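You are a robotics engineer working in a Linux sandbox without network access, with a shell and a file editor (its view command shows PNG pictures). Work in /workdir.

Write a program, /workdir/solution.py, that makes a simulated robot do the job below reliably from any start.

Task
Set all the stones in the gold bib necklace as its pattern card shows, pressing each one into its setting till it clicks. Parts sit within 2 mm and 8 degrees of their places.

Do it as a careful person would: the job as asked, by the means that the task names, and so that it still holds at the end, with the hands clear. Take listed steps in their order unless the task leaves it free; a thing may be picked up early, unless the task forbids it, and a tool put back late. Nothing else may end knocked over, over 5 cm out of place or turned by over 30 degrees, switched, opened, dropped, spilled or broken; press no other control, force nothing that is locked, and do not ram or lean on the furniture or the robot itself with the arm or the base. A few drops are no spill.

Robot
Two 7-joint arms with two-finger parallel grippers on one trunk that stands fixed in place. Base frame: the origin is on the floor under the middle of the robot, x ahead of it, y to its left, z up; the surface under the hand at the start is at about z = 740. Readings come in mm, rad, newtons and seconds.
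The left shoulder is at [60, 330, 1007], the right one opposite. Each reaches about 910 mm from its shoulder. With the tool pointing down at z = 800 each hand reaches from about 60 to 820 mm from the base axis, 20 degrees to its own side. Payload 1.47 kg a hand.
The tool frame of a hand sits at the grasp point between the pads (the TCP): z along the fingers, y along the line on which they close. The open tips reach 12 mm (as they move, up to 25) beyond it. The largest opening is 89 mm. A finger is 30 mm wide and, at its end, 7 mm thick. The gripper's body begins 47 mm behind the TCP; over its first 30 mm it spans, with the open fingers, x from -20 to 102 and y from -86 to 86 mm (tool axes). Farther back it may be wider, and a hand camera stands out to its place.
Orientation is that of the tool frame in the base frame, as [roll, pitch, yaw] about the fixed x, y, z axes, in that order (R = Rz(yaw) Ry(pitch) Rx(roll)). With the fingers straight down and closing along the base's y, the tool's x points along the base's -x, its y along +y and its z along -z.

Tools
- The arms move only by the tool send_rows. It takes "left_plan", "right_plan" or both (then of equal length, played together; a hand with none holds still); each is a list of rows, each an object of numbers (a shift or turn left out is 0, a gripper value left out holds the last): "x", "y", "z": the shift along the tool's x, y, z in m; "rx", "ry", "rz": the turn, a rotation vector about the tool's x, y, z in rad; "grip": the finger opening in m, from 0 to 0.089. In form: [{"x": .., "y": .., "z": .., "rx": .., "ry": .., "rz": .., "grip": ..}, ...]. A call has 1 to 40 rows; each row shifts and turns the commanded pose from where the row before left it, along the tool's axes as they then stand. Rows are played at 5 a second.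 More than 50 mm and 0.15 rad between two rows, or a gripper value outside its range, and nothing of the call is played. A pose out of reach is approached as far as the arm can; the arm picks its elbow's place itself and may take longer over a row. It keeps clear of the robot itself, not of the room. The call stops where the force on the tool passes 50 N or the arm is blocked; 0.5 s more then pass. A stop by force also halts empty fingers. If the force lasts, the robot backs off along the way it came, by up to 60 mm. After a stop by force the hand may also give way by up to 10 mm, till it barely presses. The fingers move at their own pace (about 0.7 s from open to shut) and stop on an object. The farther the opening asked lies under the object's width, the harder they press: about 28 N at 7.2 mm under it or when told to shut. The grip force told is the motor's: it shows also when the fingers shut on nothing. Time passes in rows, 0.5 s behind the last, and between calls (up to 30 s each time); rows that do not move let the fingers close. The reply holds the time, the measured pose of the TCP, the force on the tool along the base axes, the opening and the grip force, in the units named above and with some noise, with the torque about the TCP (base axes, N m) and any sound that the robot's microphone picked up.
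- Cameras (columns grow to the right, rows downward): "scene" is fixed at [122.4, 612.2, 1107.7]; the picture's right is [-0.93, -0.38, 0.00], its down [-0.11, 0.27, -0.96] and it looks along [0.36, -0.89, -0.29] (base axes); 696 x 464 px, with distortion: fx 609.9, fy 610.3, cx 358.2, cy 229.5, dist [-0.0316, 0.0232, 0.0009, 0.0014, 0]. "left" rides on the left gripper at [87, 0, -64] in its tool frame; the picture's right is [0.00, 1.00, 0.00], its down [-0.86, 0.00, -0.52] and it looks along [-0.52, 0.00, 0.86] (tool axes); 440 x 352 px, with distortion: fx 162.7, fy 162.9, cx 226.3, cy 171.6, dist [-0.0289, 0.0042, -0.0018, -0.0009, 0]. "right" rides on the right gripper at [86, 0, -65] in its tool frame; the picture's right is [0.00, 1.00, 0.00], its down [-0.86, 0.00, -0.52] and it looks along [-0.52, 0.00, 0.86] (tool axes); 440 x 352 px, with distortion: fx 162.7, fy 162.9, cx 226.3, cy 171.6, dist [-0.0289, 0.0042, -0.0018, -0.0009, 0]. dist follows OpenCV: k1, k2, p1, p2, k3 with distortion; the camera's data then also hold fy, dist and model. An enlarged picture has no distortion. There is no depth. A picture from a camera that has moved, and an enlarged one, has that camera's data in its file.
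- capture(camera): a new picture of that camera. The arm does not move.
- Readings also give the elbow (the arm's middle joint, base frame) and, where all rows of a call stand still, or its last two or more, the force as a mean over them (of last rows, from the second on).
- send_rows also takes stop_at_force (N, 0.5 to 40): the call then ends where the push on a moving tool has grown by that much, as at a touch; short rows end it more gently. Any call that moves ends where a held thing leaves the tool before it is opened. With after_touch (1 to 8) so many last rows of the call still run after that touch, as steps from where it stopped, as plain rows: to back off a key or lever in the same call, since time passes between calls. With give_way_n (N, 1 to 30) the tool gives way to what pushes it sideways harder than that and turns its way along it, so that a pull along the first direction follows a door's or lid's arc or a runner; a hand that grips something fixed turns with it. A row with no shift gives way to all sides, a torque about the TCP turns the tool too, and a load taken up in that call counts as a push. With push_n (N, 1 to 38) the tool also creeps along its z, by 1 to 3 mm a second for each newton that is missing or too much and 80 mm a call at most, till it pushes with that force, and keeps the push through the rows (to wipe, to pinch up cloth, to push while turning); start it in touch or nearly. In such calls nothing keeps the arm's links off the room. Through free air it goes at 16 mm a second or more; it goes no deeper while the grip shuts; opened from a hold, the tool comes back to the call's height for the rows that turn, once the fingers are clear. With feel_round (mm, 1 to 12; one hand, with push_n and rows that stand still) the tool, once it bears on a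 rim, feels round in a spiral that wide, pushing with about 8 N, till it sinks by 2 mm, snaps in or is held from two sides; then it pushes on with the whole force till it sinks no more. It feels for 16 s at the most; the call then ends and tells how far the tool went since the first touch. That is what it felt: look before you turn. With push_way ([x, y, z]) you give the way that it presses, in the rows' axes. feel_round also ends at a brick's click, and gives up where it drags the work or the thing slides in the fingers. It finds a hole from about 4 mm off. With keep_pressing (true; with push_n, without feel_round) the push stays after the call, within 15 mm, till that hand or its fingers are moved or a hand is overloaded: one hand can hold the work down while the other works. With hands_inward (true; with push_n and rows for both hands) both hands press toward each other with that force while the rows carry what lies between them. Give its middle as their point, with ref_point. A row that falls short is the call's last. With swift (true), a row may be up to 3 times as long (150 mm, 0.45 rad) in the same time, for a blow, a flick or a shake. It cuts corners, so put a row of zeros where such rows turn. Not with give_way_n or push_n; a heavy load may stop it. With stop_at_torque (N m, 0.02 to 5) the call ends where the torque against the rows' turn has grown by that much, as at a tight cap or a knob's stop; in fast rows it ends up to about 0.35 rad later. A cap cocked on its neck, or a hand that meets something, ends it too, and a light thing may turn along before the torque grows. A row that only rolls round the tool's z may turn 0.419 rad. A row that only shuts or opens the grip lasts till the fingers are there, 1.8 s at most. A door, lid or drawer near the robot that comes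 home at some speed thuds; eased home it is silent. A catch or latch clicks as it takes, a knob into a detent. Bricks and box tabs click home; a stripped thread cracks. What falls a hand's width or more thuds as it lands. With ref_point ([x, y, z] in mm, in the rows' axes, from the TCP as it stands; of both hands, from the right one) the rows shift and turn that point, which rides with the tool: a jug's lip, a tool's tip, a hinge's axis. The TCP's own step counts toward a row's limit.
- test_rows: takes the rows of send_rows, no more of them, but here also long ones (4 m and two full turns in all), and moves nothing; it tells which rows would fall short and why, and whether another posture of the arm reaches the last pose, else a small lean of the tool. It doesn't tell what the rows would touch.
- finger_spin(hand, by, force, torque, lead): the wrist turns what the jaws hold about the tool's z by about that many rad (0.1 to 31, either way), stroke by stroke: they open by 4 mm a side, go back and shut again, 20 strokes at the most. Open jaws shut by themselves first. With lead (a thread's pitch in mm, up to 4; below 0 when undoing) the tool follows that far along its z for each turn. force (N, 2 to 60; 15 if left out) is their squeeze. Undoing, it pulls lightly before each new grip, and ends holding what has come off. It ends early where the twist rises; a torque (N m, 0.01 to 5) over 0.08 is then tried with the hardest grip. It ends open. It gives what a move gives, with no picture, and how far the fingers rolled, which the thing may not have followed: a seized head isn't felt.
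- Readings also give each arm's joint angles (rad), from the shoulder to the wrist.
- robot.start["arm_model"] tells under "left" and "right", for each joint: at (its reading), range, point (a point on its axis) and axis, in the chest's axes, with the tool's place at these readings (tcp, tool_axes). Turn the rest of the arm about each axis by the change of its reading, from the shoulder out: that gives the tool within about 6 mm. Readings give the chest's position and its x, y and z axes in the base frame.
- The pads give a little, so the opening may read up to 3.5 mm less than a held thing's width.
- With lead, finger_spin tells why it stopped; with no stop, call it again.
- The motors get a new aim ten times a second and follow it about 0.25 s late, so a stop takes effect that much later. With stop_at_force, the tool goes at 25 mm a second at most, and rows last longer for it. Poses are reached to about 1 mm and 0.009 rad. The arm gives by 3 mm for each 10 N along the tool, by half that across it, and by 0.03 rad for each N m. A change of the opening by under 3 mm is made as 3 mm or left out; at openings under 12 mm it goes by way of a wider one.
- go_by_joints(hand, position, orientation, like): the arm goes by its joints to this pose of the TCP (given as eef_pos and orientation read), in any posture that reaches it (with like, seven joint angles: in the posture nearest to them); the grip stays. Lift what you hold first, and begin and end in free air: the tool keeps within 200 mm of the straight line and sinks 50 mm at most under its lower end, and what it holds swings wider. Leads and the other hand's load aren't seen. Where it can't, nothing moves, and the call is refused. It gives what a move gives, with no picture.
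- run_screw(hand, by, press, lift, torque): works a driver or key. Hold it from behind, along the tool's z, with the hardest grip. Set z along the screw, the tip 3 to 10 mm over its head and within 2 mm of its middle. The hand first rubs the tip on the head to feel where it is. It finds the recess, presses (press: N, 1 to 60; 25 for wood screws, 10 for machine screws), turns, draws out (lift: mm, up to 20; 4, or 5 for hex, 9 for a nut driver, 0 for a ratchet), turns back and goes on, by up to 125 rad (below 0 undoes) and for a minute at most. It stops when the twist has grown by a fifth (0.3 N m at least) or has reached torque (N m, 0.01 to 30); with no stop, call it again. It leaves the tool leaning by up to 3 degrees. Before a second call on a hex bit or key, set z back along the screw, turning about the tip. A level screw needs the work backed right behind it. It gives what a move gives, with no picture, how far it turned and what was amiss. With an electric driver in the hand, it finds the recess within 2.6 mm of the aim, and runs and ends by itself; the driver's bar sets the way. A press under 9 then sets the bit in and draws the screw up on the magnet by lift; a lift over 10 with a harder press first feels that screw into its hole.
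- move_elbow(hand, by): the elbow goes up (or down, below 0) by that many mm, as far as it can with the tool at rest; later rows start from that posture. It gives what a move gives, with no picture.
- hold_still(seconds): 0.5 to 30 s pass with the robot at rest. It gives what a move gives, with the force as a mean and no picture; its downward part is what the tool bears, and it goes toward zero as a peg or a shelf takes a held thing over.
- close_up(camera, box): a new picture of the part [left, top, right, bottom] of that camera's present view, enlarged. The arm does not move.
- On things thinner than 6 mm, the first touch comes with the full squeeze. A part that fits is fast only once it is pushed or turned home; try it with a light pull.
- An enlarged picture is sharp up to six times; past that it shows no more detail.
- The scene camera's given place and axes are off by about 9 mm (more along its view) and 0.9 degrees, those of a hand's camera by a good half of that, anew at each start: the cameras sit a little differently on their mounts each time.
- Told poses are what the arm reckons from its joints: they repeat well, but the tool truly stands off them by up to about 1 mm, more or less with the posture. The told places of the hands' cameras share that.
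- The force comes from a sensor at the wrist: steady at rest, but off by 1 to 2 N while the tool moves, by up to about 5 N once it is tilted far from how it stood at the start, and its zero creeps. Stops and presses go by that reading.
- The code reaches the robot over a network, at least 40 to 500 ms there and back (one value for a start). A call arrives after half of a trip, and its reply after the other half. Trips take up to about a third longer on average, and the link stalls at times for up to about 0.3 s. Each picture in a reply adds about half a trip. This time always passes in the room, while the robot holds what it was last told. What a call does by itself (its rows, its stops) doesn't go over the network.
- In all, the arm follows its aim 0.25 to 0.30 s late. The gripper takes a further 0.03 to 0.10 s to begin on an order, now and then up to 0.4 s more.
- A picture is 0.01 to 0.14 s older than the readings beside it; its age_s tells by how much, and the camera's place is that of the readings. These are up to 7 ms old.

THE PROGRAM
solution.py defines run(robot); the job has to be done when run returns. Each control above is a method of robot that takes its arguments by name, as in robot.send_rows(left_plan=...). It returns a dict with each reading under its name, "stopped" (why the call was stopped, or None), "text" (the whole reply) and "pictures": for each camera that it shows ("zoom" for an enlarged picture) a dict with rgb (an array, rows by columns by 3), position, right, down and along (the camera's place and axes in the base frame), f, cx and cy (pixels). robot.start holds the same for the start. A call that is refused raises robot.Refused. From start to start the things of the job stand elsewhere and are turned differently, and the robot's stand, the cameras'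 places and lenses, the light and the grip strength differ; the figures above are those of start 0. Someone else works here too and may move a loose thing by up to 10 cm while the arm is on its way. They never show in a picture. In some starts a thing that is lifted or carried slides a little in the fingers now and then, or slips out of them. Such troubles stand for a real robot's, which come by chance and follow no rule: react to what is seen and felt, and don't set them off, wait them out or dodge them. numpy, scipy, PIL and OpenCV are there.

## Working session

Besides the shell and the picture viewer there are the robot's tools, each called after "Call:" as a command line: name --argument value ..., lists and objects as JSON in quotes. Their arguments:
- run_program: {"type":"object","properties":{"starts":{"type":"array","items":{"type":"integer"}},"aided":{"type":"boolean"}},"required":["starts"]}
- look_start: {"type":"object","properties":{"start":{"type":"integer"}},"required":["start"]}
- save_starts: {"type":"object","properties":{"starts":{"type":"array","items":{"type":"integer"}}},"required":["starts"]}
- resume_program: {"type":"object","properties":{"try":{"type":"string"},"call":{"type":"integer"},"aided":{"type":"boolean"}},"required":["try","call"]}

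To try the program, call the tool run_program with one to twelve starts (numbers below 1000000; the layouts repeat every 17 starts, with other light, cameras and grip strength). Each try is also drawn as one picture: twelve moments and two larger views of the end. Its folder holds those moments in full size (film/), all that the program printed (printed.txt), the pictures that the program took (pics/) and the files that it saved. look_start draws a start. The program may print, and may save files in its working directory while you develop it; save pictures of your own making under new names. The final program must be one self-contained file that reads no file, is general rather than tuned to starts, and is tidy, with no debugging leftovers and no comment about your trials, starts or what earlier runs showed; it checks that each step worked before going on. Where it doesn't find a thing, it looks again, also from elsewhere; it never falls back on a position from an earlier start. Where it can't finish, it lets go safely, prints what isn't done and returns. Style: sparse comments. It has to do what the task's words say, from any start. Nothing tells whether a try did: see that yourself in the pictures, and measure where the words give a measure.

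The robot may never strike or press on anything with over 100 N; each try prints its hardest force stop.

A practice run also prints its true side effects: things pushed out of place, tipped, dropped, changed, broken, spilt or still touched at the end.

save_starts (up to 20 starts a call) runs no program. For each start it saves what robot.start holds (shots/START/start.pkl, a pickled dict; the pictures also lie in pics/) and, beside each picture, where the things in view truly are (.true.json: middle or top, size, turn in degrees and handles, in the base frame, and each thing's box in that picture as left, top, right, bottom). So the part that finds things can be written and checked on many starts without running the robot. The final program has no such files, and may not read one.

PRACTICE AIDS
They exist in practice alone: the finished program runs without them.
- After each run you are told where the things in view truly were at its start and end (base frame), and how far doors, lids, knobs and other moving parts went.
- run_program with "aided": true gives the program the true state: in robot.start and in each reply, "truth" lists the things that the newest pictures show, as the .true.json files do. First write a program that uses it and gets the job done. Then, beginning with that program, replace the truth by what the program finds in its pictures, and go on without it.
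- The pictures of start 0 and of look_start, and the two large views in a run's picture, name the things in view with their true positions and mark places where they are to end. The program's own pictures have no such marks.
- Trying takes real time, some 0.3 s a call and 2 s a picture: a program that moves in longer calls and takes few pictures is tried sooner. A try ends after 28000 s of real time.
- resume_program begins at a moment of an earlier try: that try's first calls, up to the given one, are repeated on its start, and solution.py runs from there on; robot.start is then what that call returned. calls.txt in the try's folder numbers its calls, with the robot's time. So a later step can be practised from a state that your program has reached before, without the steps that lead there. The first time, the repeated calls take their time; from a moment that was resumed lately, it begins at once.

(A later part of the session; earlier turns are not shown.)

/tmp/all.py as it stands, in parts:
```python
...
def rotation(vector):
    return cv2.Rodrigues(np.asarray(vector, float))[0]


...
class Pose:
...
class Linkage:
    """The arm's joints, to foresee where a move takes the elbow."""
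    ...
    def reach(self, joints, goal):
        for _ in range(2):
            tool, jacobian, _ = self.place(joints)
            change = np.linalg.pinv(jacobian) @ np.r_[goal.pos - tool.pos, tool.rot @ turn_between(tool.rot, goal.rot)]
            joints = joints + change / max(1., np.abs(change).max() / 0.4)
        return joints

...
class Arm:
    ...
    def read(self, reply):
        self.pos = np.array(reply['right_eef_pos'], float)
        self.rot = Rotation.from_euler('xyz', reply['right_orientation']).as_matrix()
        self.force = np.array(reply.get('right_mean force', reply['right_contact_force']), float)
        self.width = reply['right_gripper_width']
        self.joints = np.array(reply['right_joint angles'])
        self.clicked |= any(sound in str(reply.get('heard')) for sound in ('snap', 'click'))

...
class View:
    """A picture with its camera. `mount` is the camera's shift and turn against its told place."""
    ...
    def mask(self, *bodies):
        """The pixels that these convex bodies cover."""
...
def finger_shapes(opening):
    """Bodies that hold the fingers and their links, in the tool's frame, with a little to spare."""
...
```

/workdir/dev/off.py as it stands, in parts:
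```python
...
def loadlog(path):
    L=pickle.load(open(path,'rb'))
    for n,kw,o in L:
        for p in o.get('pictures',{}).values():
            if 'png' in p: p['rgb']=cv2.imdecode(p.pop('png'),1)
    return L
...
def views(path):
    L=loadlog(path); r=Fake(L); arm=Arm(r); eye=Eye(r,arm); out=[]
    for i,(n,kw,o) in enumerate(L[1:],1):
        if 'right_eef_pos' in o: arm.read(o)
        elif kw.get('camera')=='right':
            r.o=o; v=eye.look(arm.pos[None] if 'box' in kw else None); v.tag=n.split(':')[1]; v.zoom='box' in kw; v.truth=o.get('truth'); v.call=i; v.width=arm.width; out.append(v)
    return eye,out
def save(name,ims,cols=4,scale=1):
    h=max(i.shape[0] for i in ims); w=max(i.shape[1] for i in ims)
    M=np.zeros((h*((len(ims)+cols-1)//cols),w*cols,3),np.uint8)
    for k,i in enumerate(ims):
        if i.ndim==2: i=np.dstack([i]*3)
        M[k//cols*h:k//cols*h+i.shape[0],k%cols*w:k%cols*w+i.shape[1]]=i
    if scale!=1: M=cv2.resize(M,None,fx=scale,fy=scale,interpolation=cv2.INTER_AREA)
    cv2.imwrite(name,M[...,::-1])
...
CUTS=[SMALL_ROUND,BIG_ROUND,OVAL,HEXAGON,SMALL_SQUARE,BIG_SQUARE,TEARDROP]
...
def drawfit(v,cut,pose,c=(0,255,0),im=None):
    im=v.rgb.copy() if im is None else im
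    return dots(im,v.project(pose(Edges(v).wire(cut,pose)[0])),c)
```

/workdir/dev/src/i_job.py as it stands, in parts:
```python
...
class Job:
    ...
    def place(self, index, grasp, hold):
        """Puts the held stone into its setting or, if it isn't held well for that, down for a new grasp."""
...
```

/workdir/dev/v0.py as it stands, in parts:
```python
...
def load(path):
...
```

```bash
cd /workdir; cat runs/010_start33/notes.txt | cut -c1-330
```

```text
[5 13s] bib 0.88147116 [ 763.4 -226.5  762. ]
[6 16s] swivel [ 0.  0. -0.  0. -0. -0.  0.] [ 0.4 -0.2  0.1] [-96.0, -249.9, 1246.9]
[7 16s] swivel [-0.02 -0.01  0.01 -0.    0.02  0.01 -0.02] [-0.1  0.2  0.6] [-99.2, -220.0, 1233.2]
[8 17s] swivel [ 0.04  0.02 -0.02  0.01 -0.04 -0.02  0.03] [-0.1  0.2  0.2] [-100.1, -209.0, 1227.0]
[12 22s] swivel [ 0.03 -0.02 -0.04  0.    0.03 -0.01 -0.02] [-0.4  0.3  0.2] [241.0, -375.9, 1238.9]
[13 23s] swivel [ 0.03 -0.01 -0.04  0.    0.02 -0.   -0.01] [-0.2 -0.2  0.1] [238.0, -361.0, 1244.0]
[14 24s] swivel [ 0.01 -0.   -0.01  0.    0.01 -0.   -0.  ] [-0.2  0.2  0.1] [234.2, -349.1, 1247.0]
[15 25s] swivel [ 0.02 -0.   -0.02  0.    0.01 -0.   -0.01] [-0.1  0.8  0.3] [231.1, -334.8, 1250.0]
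[16 26s] swivel [-0.01  0.    0.01  0.   -0.01  0.    0.01] [0.  0.3 0.2] [229.0, -325.9, 1252.1]
[17 27s] swivel [-0.03  0.    0.04  0.   -0.02  0.    0.01] [0.  0.5 0.3] [227.0, -315.0, 1253.2]
[18 28s] swivel [-0.03 -0.    0.03  0.   -0.01  0.    0.01] [-0.1  0.5  0.2] [225.1, -303.1, 1253.9]
[28 39s] swivel [-0.01 -0.    0.02  0.   -0.02 -0.    0.01] [-0.2 -0.1 -0.2] [259.8, -244.0, 1210.9]
[29 40s] swivel [-0.03 -0.01  0.05  0.   -0.03 -0.01  0.02] [-0.2  0.1  0.1] [257.0, -232.9, 1208.0]
[30 41s] swivel [-0.   -0.    0.01  0.   -0.01 -0.    0.  ] [-0.1 -0.4  0.2] [255.0, -215.0, 1199.8]
[36 52s] calibrated [ 770.09 -225.25  763.  ] -0.002 [ -2.87   1.29 -13.52   0.01  -0.     0.  ] 301 [ 0.7   0.69 -0.07] [ 85.34   0.09 -63.37]
[41 64s] card [1.   1.   0.98] [[0.38, 1.0, 1.0], [0.42, 1.0, 0.58], [0.38, 0.56, 1.0], [0.36, 0.55, 1.0], [1.0, 0.34, 0.35], [1.0, 0.69, 0.86], [1.0, 0.67, 0.84], [1.0, 0.77, 0.33], [1.0, 0.75, 0.31], [0.76, 0.5, 1.0], [0.75, 0.5, 1.0], [0.97, 0.98, 1.0], [0.97, 0.98, 1.0]]
[51 67s] survey 9 {0: ([536.0, -481.0, 744.0], np.float64(0.53)), 1: ([712.0, -43.0, 744.0], np.float64(0.54)), 6: ([714.0, 7.0, 744.0], np.float64(0.45)), 4: ([587.0, -431.0, 744.0], np.float64(0.43)), 5: ([586.0, -481.0, 744.0], np.float64(0.47)), 3: ([636.0, -482.0, 744.0], np.float64(0.42)), 8: ([662.0, -41.0, 744.0], np.flo
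[57 101s] inspect 0 0.599 [ 0.48 -2.03  0.  ] -0.093 0.085
[63 108s] floor -1.123
[65 111s] picked [ 89.8 -20. ] [-0.12 -0.16 -0.22] 0.147 [ 9.39  0.07 28.19]
[69 119s] lowered [ 0.3  -0.01 -0.1 ] [-0.1  0.   0.6] True
[76 128s] inspect 0 0.595 [-0.49  0.85 -0.  ] 0.170 0.085
[82 135s] picked [29.84  0.  ] [-0.01  0.26  0.  ] 0.147 [-0.18  0.28 28.  ]
[85 138s] track [0.09 0.03 0.  ] 0.001 219
[86 138s] in hand 0.524 [-0.24  0.13 -0.  ] -0.314 0.539 0.265 0.760
[93 145s] lowered [-0.27  0.4  -0.7 ] [0.  0.1 0.3] True
[96 148s] inspect 0 0.610 [ 0.5  1.  -0. ] 0.311 0.164
[99 153s] top [ 1.02  0.02 -0.35]
[105 160s] pressed 0 False [-6.88 -0.76 20.04] [ 1.32 -0.08 -0.85] [ 1.32 -0.08 -0.85]
[109 163s] inspect 0 0.623 [-1.8  -0.65  0.  ] 1.043 0.146
[116 171s] picked [31.27  0.  ] [-0.39  0.37  0.4 ] 0.147 [ 0.28  0.47 28.4 ]
[119 173s] track [-1.31  0.86  0.  ] 0.002 219
[120 173s] in hand 0.524 [-0.22  0.11  0.  ] -0.354 0.541 -0.609 0.628
[127 180s] lowered [-0.26 -0.01  0.1 ] [0.  0.1 0.5] True
[130 183s] inspect 0 0.594 [-0.31  0.05 -0.  ] 0.136 0.176
[133 188s] top [ 0.53 -0.04 -0.25]
[140 197s] pressed 0 False [-7.01 -0.74 24.09] [ 0.83 -0.14 -0.75] [ 0.83 -0.14 -0.75]
[144 199s] inspect 0 0.553 [-0.22 -4.7   0.  ] -0.006 0.211
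[147 202s] inspect 0 0.622 [-0.12  0.34 -0.  ] -0.214 0.199
[154 209s] picked [29.92  0.  ] [ 0.17 -0.33  0.  ] 0.147 [ 0.1  -0.36 28.  ]
[157 211s] track [-0.22 -3.87  0.  ] 0.003 216
[158 211s] in hand 0.542 [-0.14  0.11  0.  ] -0.060 0.548 -0.306 0.460
[165 219s] lowered [-0.12  0.2  -0.  ] [0.  0.3 0.7] True
[168 221s] inspect 0 0.635 [-0.13  0.27 -0.  ] -0.170 0.184
[171 226s] top [ 1.15 -0.08 -0.15]
[177 233s] pressed 0 False [-6.9  -0.96 20.59] [ 1.65 -0.18 -0.75] [ 1.65 -0.18 -0.75]
[181 236s] inspect 0 0.627 [-2.46  0.01  0.  ] -1.595 0.202
[191 246s] picked [28.4  0. ] [-0.06  0.44  0.5 ] 0.147 [-0.24  0.46 28.5 ]
[194 248s] track [-2.3   0.76  0.  ] -0.007 214
[195 248s] in hand 0.534 [-0.17  0.1  -0.  ] -0.041 0.540 -0.336 0.662
[198 252s] lowered [0.24 0.09 0.  ] [0.  0.7 0.1] True
[201 255s] inspect 0 0.609 [ 0.47  0.36 -0.  ] 0.369 0.164
[204 260s] top [ 1.05  0.28 -0.25]
[210 267s] pressed 0 False [-6.82 -0.87 20.31] [ 1.45  0.38 -0.55] [ 1.45  0.38 -0.55]
[214 270s] inspect 0 0.626 [-1.36  0.37  0.  ] -0.152 0.154
[224 279s] picked [29.95  0.  ] [ 0.44 -0.15 -0.1 ] 0.147 [-0.31 -0.25 27.9 ]
[227 281s] track [-0.63  0.9   0.  ] -0.001 217
[228 281s] in hand 0.531 [-0.13  0.12 -0.  ] -0.188 0.539 -0.370 0.805
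[235 289s] lowered [-0.54  0.37  0.1 ] [0.  0.7 0. ] True
[238 292s] inspect 0 0.608 [-0.51  0.9  -0.  ] -0.492 0.181
[241 297s] top [-0.32 -0.91 -0.15]
[247 304s] pressed 0 False [-6.84 -0.85 20.  ] [ 0.98 -0.81 -0.85] [ 0.98 -0.81 -0.85]
[251 307s] inspect 0 0.633 [-1.07  0.24  0.  ] -0.311 0.145
[258 315s] picked [28.9  0. ] [ 0.16  0.15 -0.2 ] 0.147 [-0.35 -0.1  27.8 ]
[261 317s] track [-0.81  1.46  0.  ] 0.002 212
[262 317s] in hand 0.525 [-0.04  0.09  0.  ] -0.273 0.539 -0.572 0.749
[265 321s] lowered [0.2  0.45 0.  ] [0.1 0.2 0.3] True
[268 324s] inspect 0 0.590 [ 0.24  0.1  -0.  ] 0.029 0.168
[271 329s] top [ 0.69  0.03 -0.35]
[277 336s] pressed 0 False [-6.6  -1.22 20.17] [ 1.29 -0.07 -0.95] [ 1.29 -0.07 -0.95]
[281 339s] inspect 0 0.618 [ 0.1  -1.59  0.  ] -2.968 0.149
[286 345s] picked [26.87  0.  ] [0.15 0.51 0.6 ] 0.147 [-0.37  0.34 28.6 ]
[289 347s] track [ 0.34 -0.77  0.  ] -0.002 215
[290 347s] in hand 0.545 [-0.18  0.13 -0.  ] 0.003 0.555 -0.383 0.793
[292 350s] lowered [ 0.23  0.12 -0.1 ] [0.2 0.5 0. ] True
[295 353s] inspect 0 0.597 [ 0.26  0.4  -0.  ] -0.050 0.185
[298 358s] top [ 0.25 -0.1  -0.15]
[304 365s] pressed 0 False [-6.57 -1.09 19.95] [ 0.95  0.1  -0.85] [ 0.95  0.1  -0.85]
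[308 368s] inspect 1 0.558 [-1.04 -0.08  0.  ] 0.279 0.070
[314 374s] inspect 1 0.538 [-0.39 -0.33 -0.  ] -0.160 0.093
[322 384s] floor -2.900
[324 386s] picked [-2.19  0.  ] [0.34 0.03 0.2 ] 0.000 [-0.34  0.   28.2 ]
[329 395s] lowered [ 0.31 -0.21 -0.  ] [-0.2  0.5  0.6] True
[333 399s] inspect 1 0.563 [ 0.51  0.08 -0.  ] 0.139 0.084
[337 404s] picked [-0.37  0.  ] [-0.57 -0.59  0.  ] 0.000 [ 0.56 -0.57 28.  ]
[340 407s] track [-0.48  0.61  0.  ] -0.002 221
[341 407s] in hand 0.534 [-0.5   0.14  0.  ] -0.021 0.536 0.102 0.198
[343 411s] lowered [ 0.29 -0.01 -0.6 ] [-0.1  0.7  0.3] True
[346 414s] inspect 1 0.569 [ 0.73  0.03 -0.  ] 0.128 0.281
[349 419s] top [ 0.33  0.13 -0.15]
[356 427s] pressed 1 False [-6.61 -0.63 24.89] [ 1.03  0.03 -0.65] [ 1.03  0.03 -0.65]
[360 430s] inspect 1 0.612 [-0.89 -0.21  0.  ] -1.157 0.338
[363 432s] inspect 1 0.529 [-0.31  0.3  -0.  ] 0.177 0.281
[372 442s] picked [-1.31  0.  ] [0.21 0.11 0.2 ] 0.000 [-0.34  0.07 28.2 ]
[375 444s] track [0.08 0.26 0.  ] -0.003 219
[376 444s] in hand 0.536 [-0.21  0.08  0.  ] -0.303 0.538 -0.241 0.265
[378 447s] lowered [0.19 0.5  1.7 ] [-0.2  0.5  0.1] True
[381 450s] inspect 1 0.550 [ 0.46  0.62 -0.  ] -0.250 0.282
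[384 455s] top [ 0.65  0.28 -0.35]
[390 462s] pressed 1 False [-7.71 -1.59 21.74] [ 1.45  0.18 -0.65] [ 1.45  0.18 -0.65]
[394 465s] inspect 1 0.590 [-1.14 -0.59  0.  ] -1.437 0.331
[400 472s] picked [-2.32  0.  ] [ 0.33  0.05 -0.3 ] 0.000 [-0.27  0.02 27.7 ]
[403 474s] track [-0.04  0.19  0.  ] -0.008 217
[404 474s] in hand 0.537 [-0.03  0.1   0.  ] -0.038 0.547 -0.404 0.537
[407 478s] lowered [ 0.48  0.43 -0.  ] [-0.1  0.2  0.2] True
[410 481s] inspect 1 0.568 [ 0.71  0.32 -0.  ] 0.551 0.272
[413 486s] top [ 1.18  0.22 -0.25]
[420 494s] pressed 1 False [-5.92 -0.92 24.96] [ 1.98  0.72 -0.95] [ 1.98  0.72 -0.95]
[424 497s] inspect 1 0.609 [-0.61 -0.33  0.  ] 1.010 0.326
[427 499s] inspect 1 0.557 [ 0.02 -0.11 -0.  ] 0.057 0.282
[432 505s] picked [0.5 0. ] [-0.13  0.15 -0.9 ] 0.000 [ 0.07  0.13 27.1 ]
[435 507s] track [0.4  0.19 0.  ] 0.001 220
[436 507s] in hand 0.524 [-0.03  0.1  -0.  ] -0.028 0.542 -0.509 0.311
[438 511s] lowered [0.42 0.57 0.1 ] [-0.2  0.1  0.4] True
[441 514s] inspect 1 0.573 [ 0.48  0.65 -0.  ] -0.061 0.271
[444 519s] top [ 0.08  0.57 -0.25]
[451 527s] HEARD snap
[451 527s] pressed 1 True [-6.16 -1.66 27.79] [ 0.38  0.37 -1.75] [ -4.41  -0.95 -21.25]
[458 538s] inspect 2 0.423 [-0.27  0.41  0.  ] -0.366 0.138
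[466 548s] floor -1.223
[468 550s] picked [-92.8 -20. ] [-0.48 -0.44 -0.22] 0.400 [ 8.67 -0.42 28.45]
[477 562s] lowered [-0.12 -0.33  0.  ] [ 0.2 -0.1  0.2] True
[484 572s] inspect 2 0.442 [-0.69 -1.26 -0.  ] 0.861 0.061
[493 582s] picked [-2.  0.] [ 0.29  0.65 -0.4 ] -0.100 [-0.41  0.56 27.6 ]
[496 585s] track [0.85 0.69 0.  ] -0.000 239
[497 585s] in hand 0.363 [-0.06  0.06  0.  ] -0.572 0.435 1.143 0.958
[504 592s] lowered [-0.35  0.38 -0.3 ] [0.1 0.2 0.2] True
[507 595s] inspect 2 0.493 [ 0.32  0.1  -0.  ] 0.153 0.127
[510 600s] top [ 0.12  0.83 -0.15]
[515 606s] HEARD snap
[515 606s] pressed 2 True [-4.98 -1.26 19.19] [ 1.12  1.13 -1.55] [ -1.84  -0.51 -15.15]
[522 617s] inspect 3 0.450 [ 0.22 -1.56  0.  ] -1.564 0.076
[528 625s] floor -1.423
[530 627s] picked [ 89.29 -20.  ] [ 0.11  1.07 -0.02] 0.400 [ 8.3 -0.2 28.8]
[539 639s] lowered [-0.28  0.87 -0.5 ] [-0.5  0.1  0.9] True
[546 649s] inspect 3 0.466 [-0.67  2.16 -0.  ] 0.718 0.047
[552 657s] picked [-0.28  0.  ] [-0.08 -0.14  0.  ] -0.100 [ 0.05 -0.1  28.  ]
[555 660s] track [0.82 0.44 0.  ] -0.003 226
[556 660s] in hand 0.330 [-0.27  0.1   0.  ] -0.238 0.425 1.492 0.486
[564 670s] lowered [-0.12  0.06 -0.2 ] [-0.1  0.2  0.1] True
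[568 674s] inspect 3 0.443 [-0.11 -0.09 -0.  ] 0.295 0.052
[577 683s] picked [-0.8  0. ] [-0.46 -0.25  0.1 ] -0.100 [ 0.46 -0.3  28.1 ]
[580 686s] track [ 0.1  -0.03  0.  ] 0.000 226
[581 686s] in hand 0.379 [ 0.06  0.12 -0.  ] -0.046 0.440 0.948 0.802
[587 693s] lowered [ 0.39  0.15 -0.3 ] [-0.2  0.   0.2] True
[590 696s] inspect 3 0.458 [ 0.6   0.35 -0.  ] -0.341 0.176
[593 701s] top [ 1.17  0.08 -0.15]
[599 708s] HEARD snap
[599 708s] pressed 3 True [-6.67 -1.   23.05] [ 1.27 -0.02 -1.65] [ -3.17  -0.42 -18.15]
```

View /workdir/runs/010_start33/film.png

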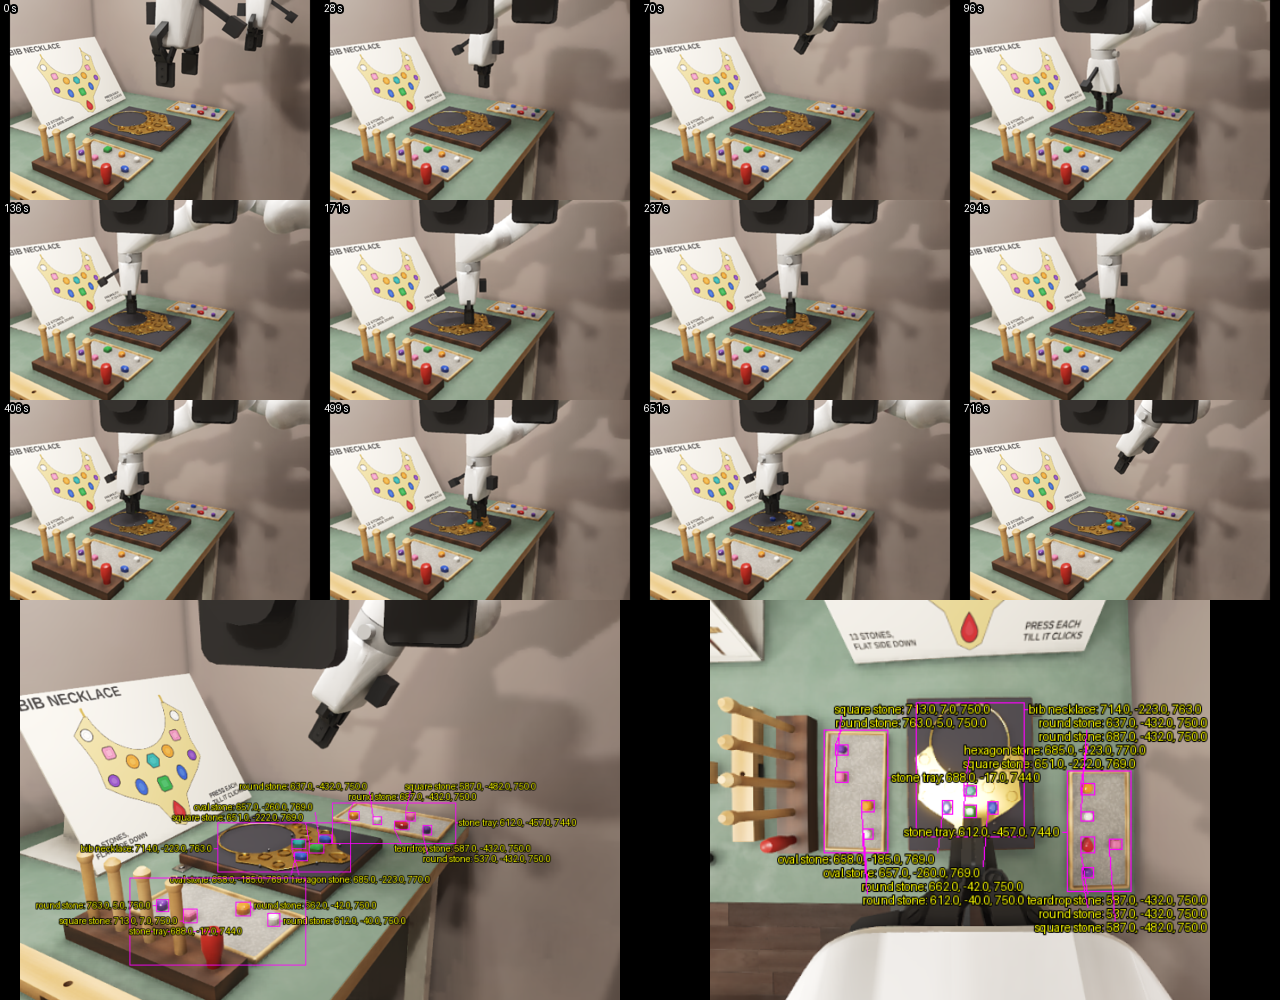

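```bash
cd /workdir; cat >> dev/off.py <<'E'
def noted(run):
    """Notes of a run with their views."""
    L=loadlog(run+'/log.pkl'); N=pickle.load(open(run+'/notes.pkl','rb')); out=[]
    for n in N:
        if n['cam'] is None: continue
        o=L[n['call']][2]; p=list(o['pictures'].values())[0]; v=View(p,Pose(*n['cam'][:2]),np.zeros(6)); v.tool=Pose(*n['cam'][2:])
        w=[x[2]['right_gripper_width'] for x in L[:n['call']] if 'right_gripper_width' in x[2]][-1]
        v.free=1-v.mask(*(v.tool(part) for part in finger_shapes(w))); v.width=w
        v.cut=[c for c in CUTS if c.name==n['cut']][0]; v.fit=Pose(*n['pose']); v.a=n['a']; v.call=n['call']; out.append(v)
    return L,out
E
cat > /tmp/a.py <<'E'
exec(open('dev/off.py').read())
L,V=noted('runs/010_start33')
K=Linkage(L[0][2]); last=L[0][2]
for i,(n,kw,o) in enumerate(L[:60]):
    if 'right_elbow' in o:
        q=np.array(o['right_joint angles']); pred=''
        if 'right_plan' in kw:
            p=np.array(last['right_joint angles']); T=K.place(p)[0]
            for r in kw['right_plan']:
                T=T@Pose(np.array([r[a]*1000 for a in 'xyz']),rotation([r[a] for a in('rx','ry','rz')])); p=K.reach(p,T)
            pred=K.place(p)[2].round()
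        if not 12<i<18 and not 27<i<30: print(i,n[:6],np.round(o['right_eef_pos']),q.round(2),np.round(o['right_elbow']),pred)
        last=o
ims=[]
for v in V:
    if v.call in (86,96,341,346,497,507,556,484,458): ims.append(drawfit(v,v.cut,v.fit))
save('/tmp/m.png',ims,3)
E
python3 /tmp/a.py
```

```text
0 start: [ 411. -381. 1020.] [-1.   -0.57  0.69  2.28  0.36  1.34  2.66] [  21. -208. 1276.] 
1 send_r [ 411. -381. 1020.] [-1.   -0.57  0.69  2.28  0.36  1.34  2.66] [  21. -208. 1276.] 
2 send_r [ 440. -199. 1050.] [-0.81 -0.49  0.92  2.06  0.39  1.41  2.66] [  14. -221. 1280.] [  14. -219. 1279.]
3 send_r [ 440. -200. 1050.] [-0.28 -0.31  0.52  2.08  0.16  1.34  0.19] [  22. -292. 1300.] [  23. -290. 1300.]
4 send_r [ 440. -200. 1050.] [-0.2  -0.73  0.53  2.54  0.28  0.76  0.14] [ -93. -272. 1256.] [ -93. -275. 1256.]
6 go_by_ [ 440. -200. 1050.] [-0.3  -0.77  0.61  2.53  0.39  0.78  0.05] [ -96. -250. 1247.] 
7 go_by_ [ 440. -200. 1051.] [-0.43 -0.84  0.7   2.52  0.53  0.84 -0.05] [ -99. -220. 1233.] 
8 go_by_ [ 440. -200. 1050.] [-0.47 -0.86  0.72  2.52  0.58  0.86 -0.09] [-100. -209. 1227.] 
9 send_r [ 634. -227.  918.] [-0.56  0.62  0.96  1.61 -0.54  1.2   0.51] [ 248. -397. 1228.] [ 250. -401. 1224.]
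10 send_r [ 634. -226.  918.] [-0.56  0.62  0.96  1.61 -0.54  1.2   0.51] [ 248. -397. 1228.] [ 248. -397. 1228.]
12 go_by_ [ 633. -226.  918.] [-0.45  0.55  0.79  1.62 -0.41  1.15  0.44] [ 241. -376. 1239.] 
18 go_by_ [ 633. -226.  918.] [ 0.16  0.42  0.03  1.63 -0.01  1.09  0.19] [ 225. -303. 1254.] 
19 send_r [ 633. -226.  848.] [ 0.16  0.5   0.03  1.72 -0.02  0.92  0.19] [ 244. -300. 1239.] [ 244. -300. 1239.]
20 send_r [ 633. -226.  849.] [ 0.16  0.5   0.03  1.72 -0.02  0.92  0.19] [ 244. -300. 1239.] [ 244. -300. 1239.]
22 send_r [ 679. -181.  848.] [ 0.21  0.68  0.04  1.42 -0.03  1.04  0.25] [ 281. -281. 1201.] [ 280. -281. 1202.]
23 send_r [ 679. -182.  848.] [ 0.42  0.7  -0.25  1.41  0.19  1.06  1.7 ] [ 273. -250. 1198.] [ 273. -249. 1199.]
25 send_r [ 678. -182.  918.] [ 0.42  0.63 -0.26  1.32  0.17  1.22  1.72] [ 261. -256. 1213.] [ 262. -256. 1212.]
26 send_r [ 678. -181.  918.] [ 0.42  0.64 -0.26  1.31  0.17  1.22  1.72] [ 262. -256. 1213.] [ 262. -256. 1213.]
30 go_by_ [ 678. -182.  918.] [ 0.68  0.72 -0.67  1.3   0.44  1.27  1.57] [ 255. -215. 1200.] 
31 send_r [ 678. -271.  918.] [ 0.58  0.66 -0.69  1.4   0.43  1.23  1.42] [ 256. -242. 1213.] [ 256. -240. 1212.]
32 send_r [ 679. -271.  918.] [ 0.22  0.56 -0.16  1.41  0.09  1.17 -1.53] [ 258. -295. 1227.] [ 258. -297. 1227.]
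34 send_r [ 678. -272.  847.] [ 0.21  0.63 -0.15  1.51  0.1   1.   -1.53] [ 272. -293. 1212.] [ 272. -292. 1212.]
35 send_r [ 678. -272.  848.] [ 0.21  0.63 -0.15  1.51  0.1   1.   -1.53] [ 272. -293. 1213.] [ 272. -293. 1212.]
37 send_r [ 705. -225.  848.] [ 0.25  0.76 -0.12  1.3   0.09  1.1  -1.46] [ 294. -278. 1184.] [ 293. -277. 1185.]
38 send_r [ 705. -225.  848.] [ 0.44  0.79 -0.41  1.3   0.32  1.12 -0.01] [ 288. -247. 1179.] [ 289. -247. 1178.]
39 send_r [ 705. -225.  849.] [ 0.48  0.56 -0.23  2.09  0.41 -0.27 -0.11] [ 242. -250. 1228.] [ 243. -250. 1228.]
40 send_r [ 785. -225. 1120.] [ 0.73  0.46 -0.72  1.47  0.32  0.54 -0.02] [ 206. -245. 1252.] [ 206. -244. 1252.]
42 send_r [ 640. -225. 1020.] [ 1.06  0.06 -0.87  2.05 -0.12  0.52  0.29] [ 120. -305. 1298.] [ 120. -304. 1297.]
52 send_r [ 705. -225.  828.] [ 0.6   0.6  -0.41  1.93  0.5   0.14 -0.16] [ 241. -231. 1221.] [ 241. -229. 1221.]
53 send_r [ 705. -225.  828.] [ 0.46  0.83 -0.45  1.31  0.37  1.09 -0.03] [ 292. -240. 1171.] [ 292. -238. 1170.]
54 send_r [ 705. -225.  829.] [ 0.27  0.78 -0.16  1.32  0.12  1.05 -1.48] [ 296. -274. 1179.] [ 297. -273. 1178.]
55 send_r [ 705. -224.  828.] [ 0.48  0.89 -0.33  1.18 -0.1   1.18 -1.28] [ 298. -227. 1153.] [ 299. -230. 1154.]
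56 send_r [ 537. -480.  813.] [ 0.32  0.34 -0.53  2.19 -0.3   0.61 -1.51] [ 203. -311. 1268.] [ 203. -310. 1268.]
58 send_r [ 537. -482.  813.] [ 0.31  0.35 -0.53  2.18 -0.3   0.61 -1.51] [ 203. -312. 1267.] [ 203. -311. 1267.]
59 send_r [ 537. -482.  776.] [ 0.29  0.44 -0.51  2.19 -0.28  0.51 -1.5 ] [ 226. -308. 1253.] [ 226. -307. 1253.]
```

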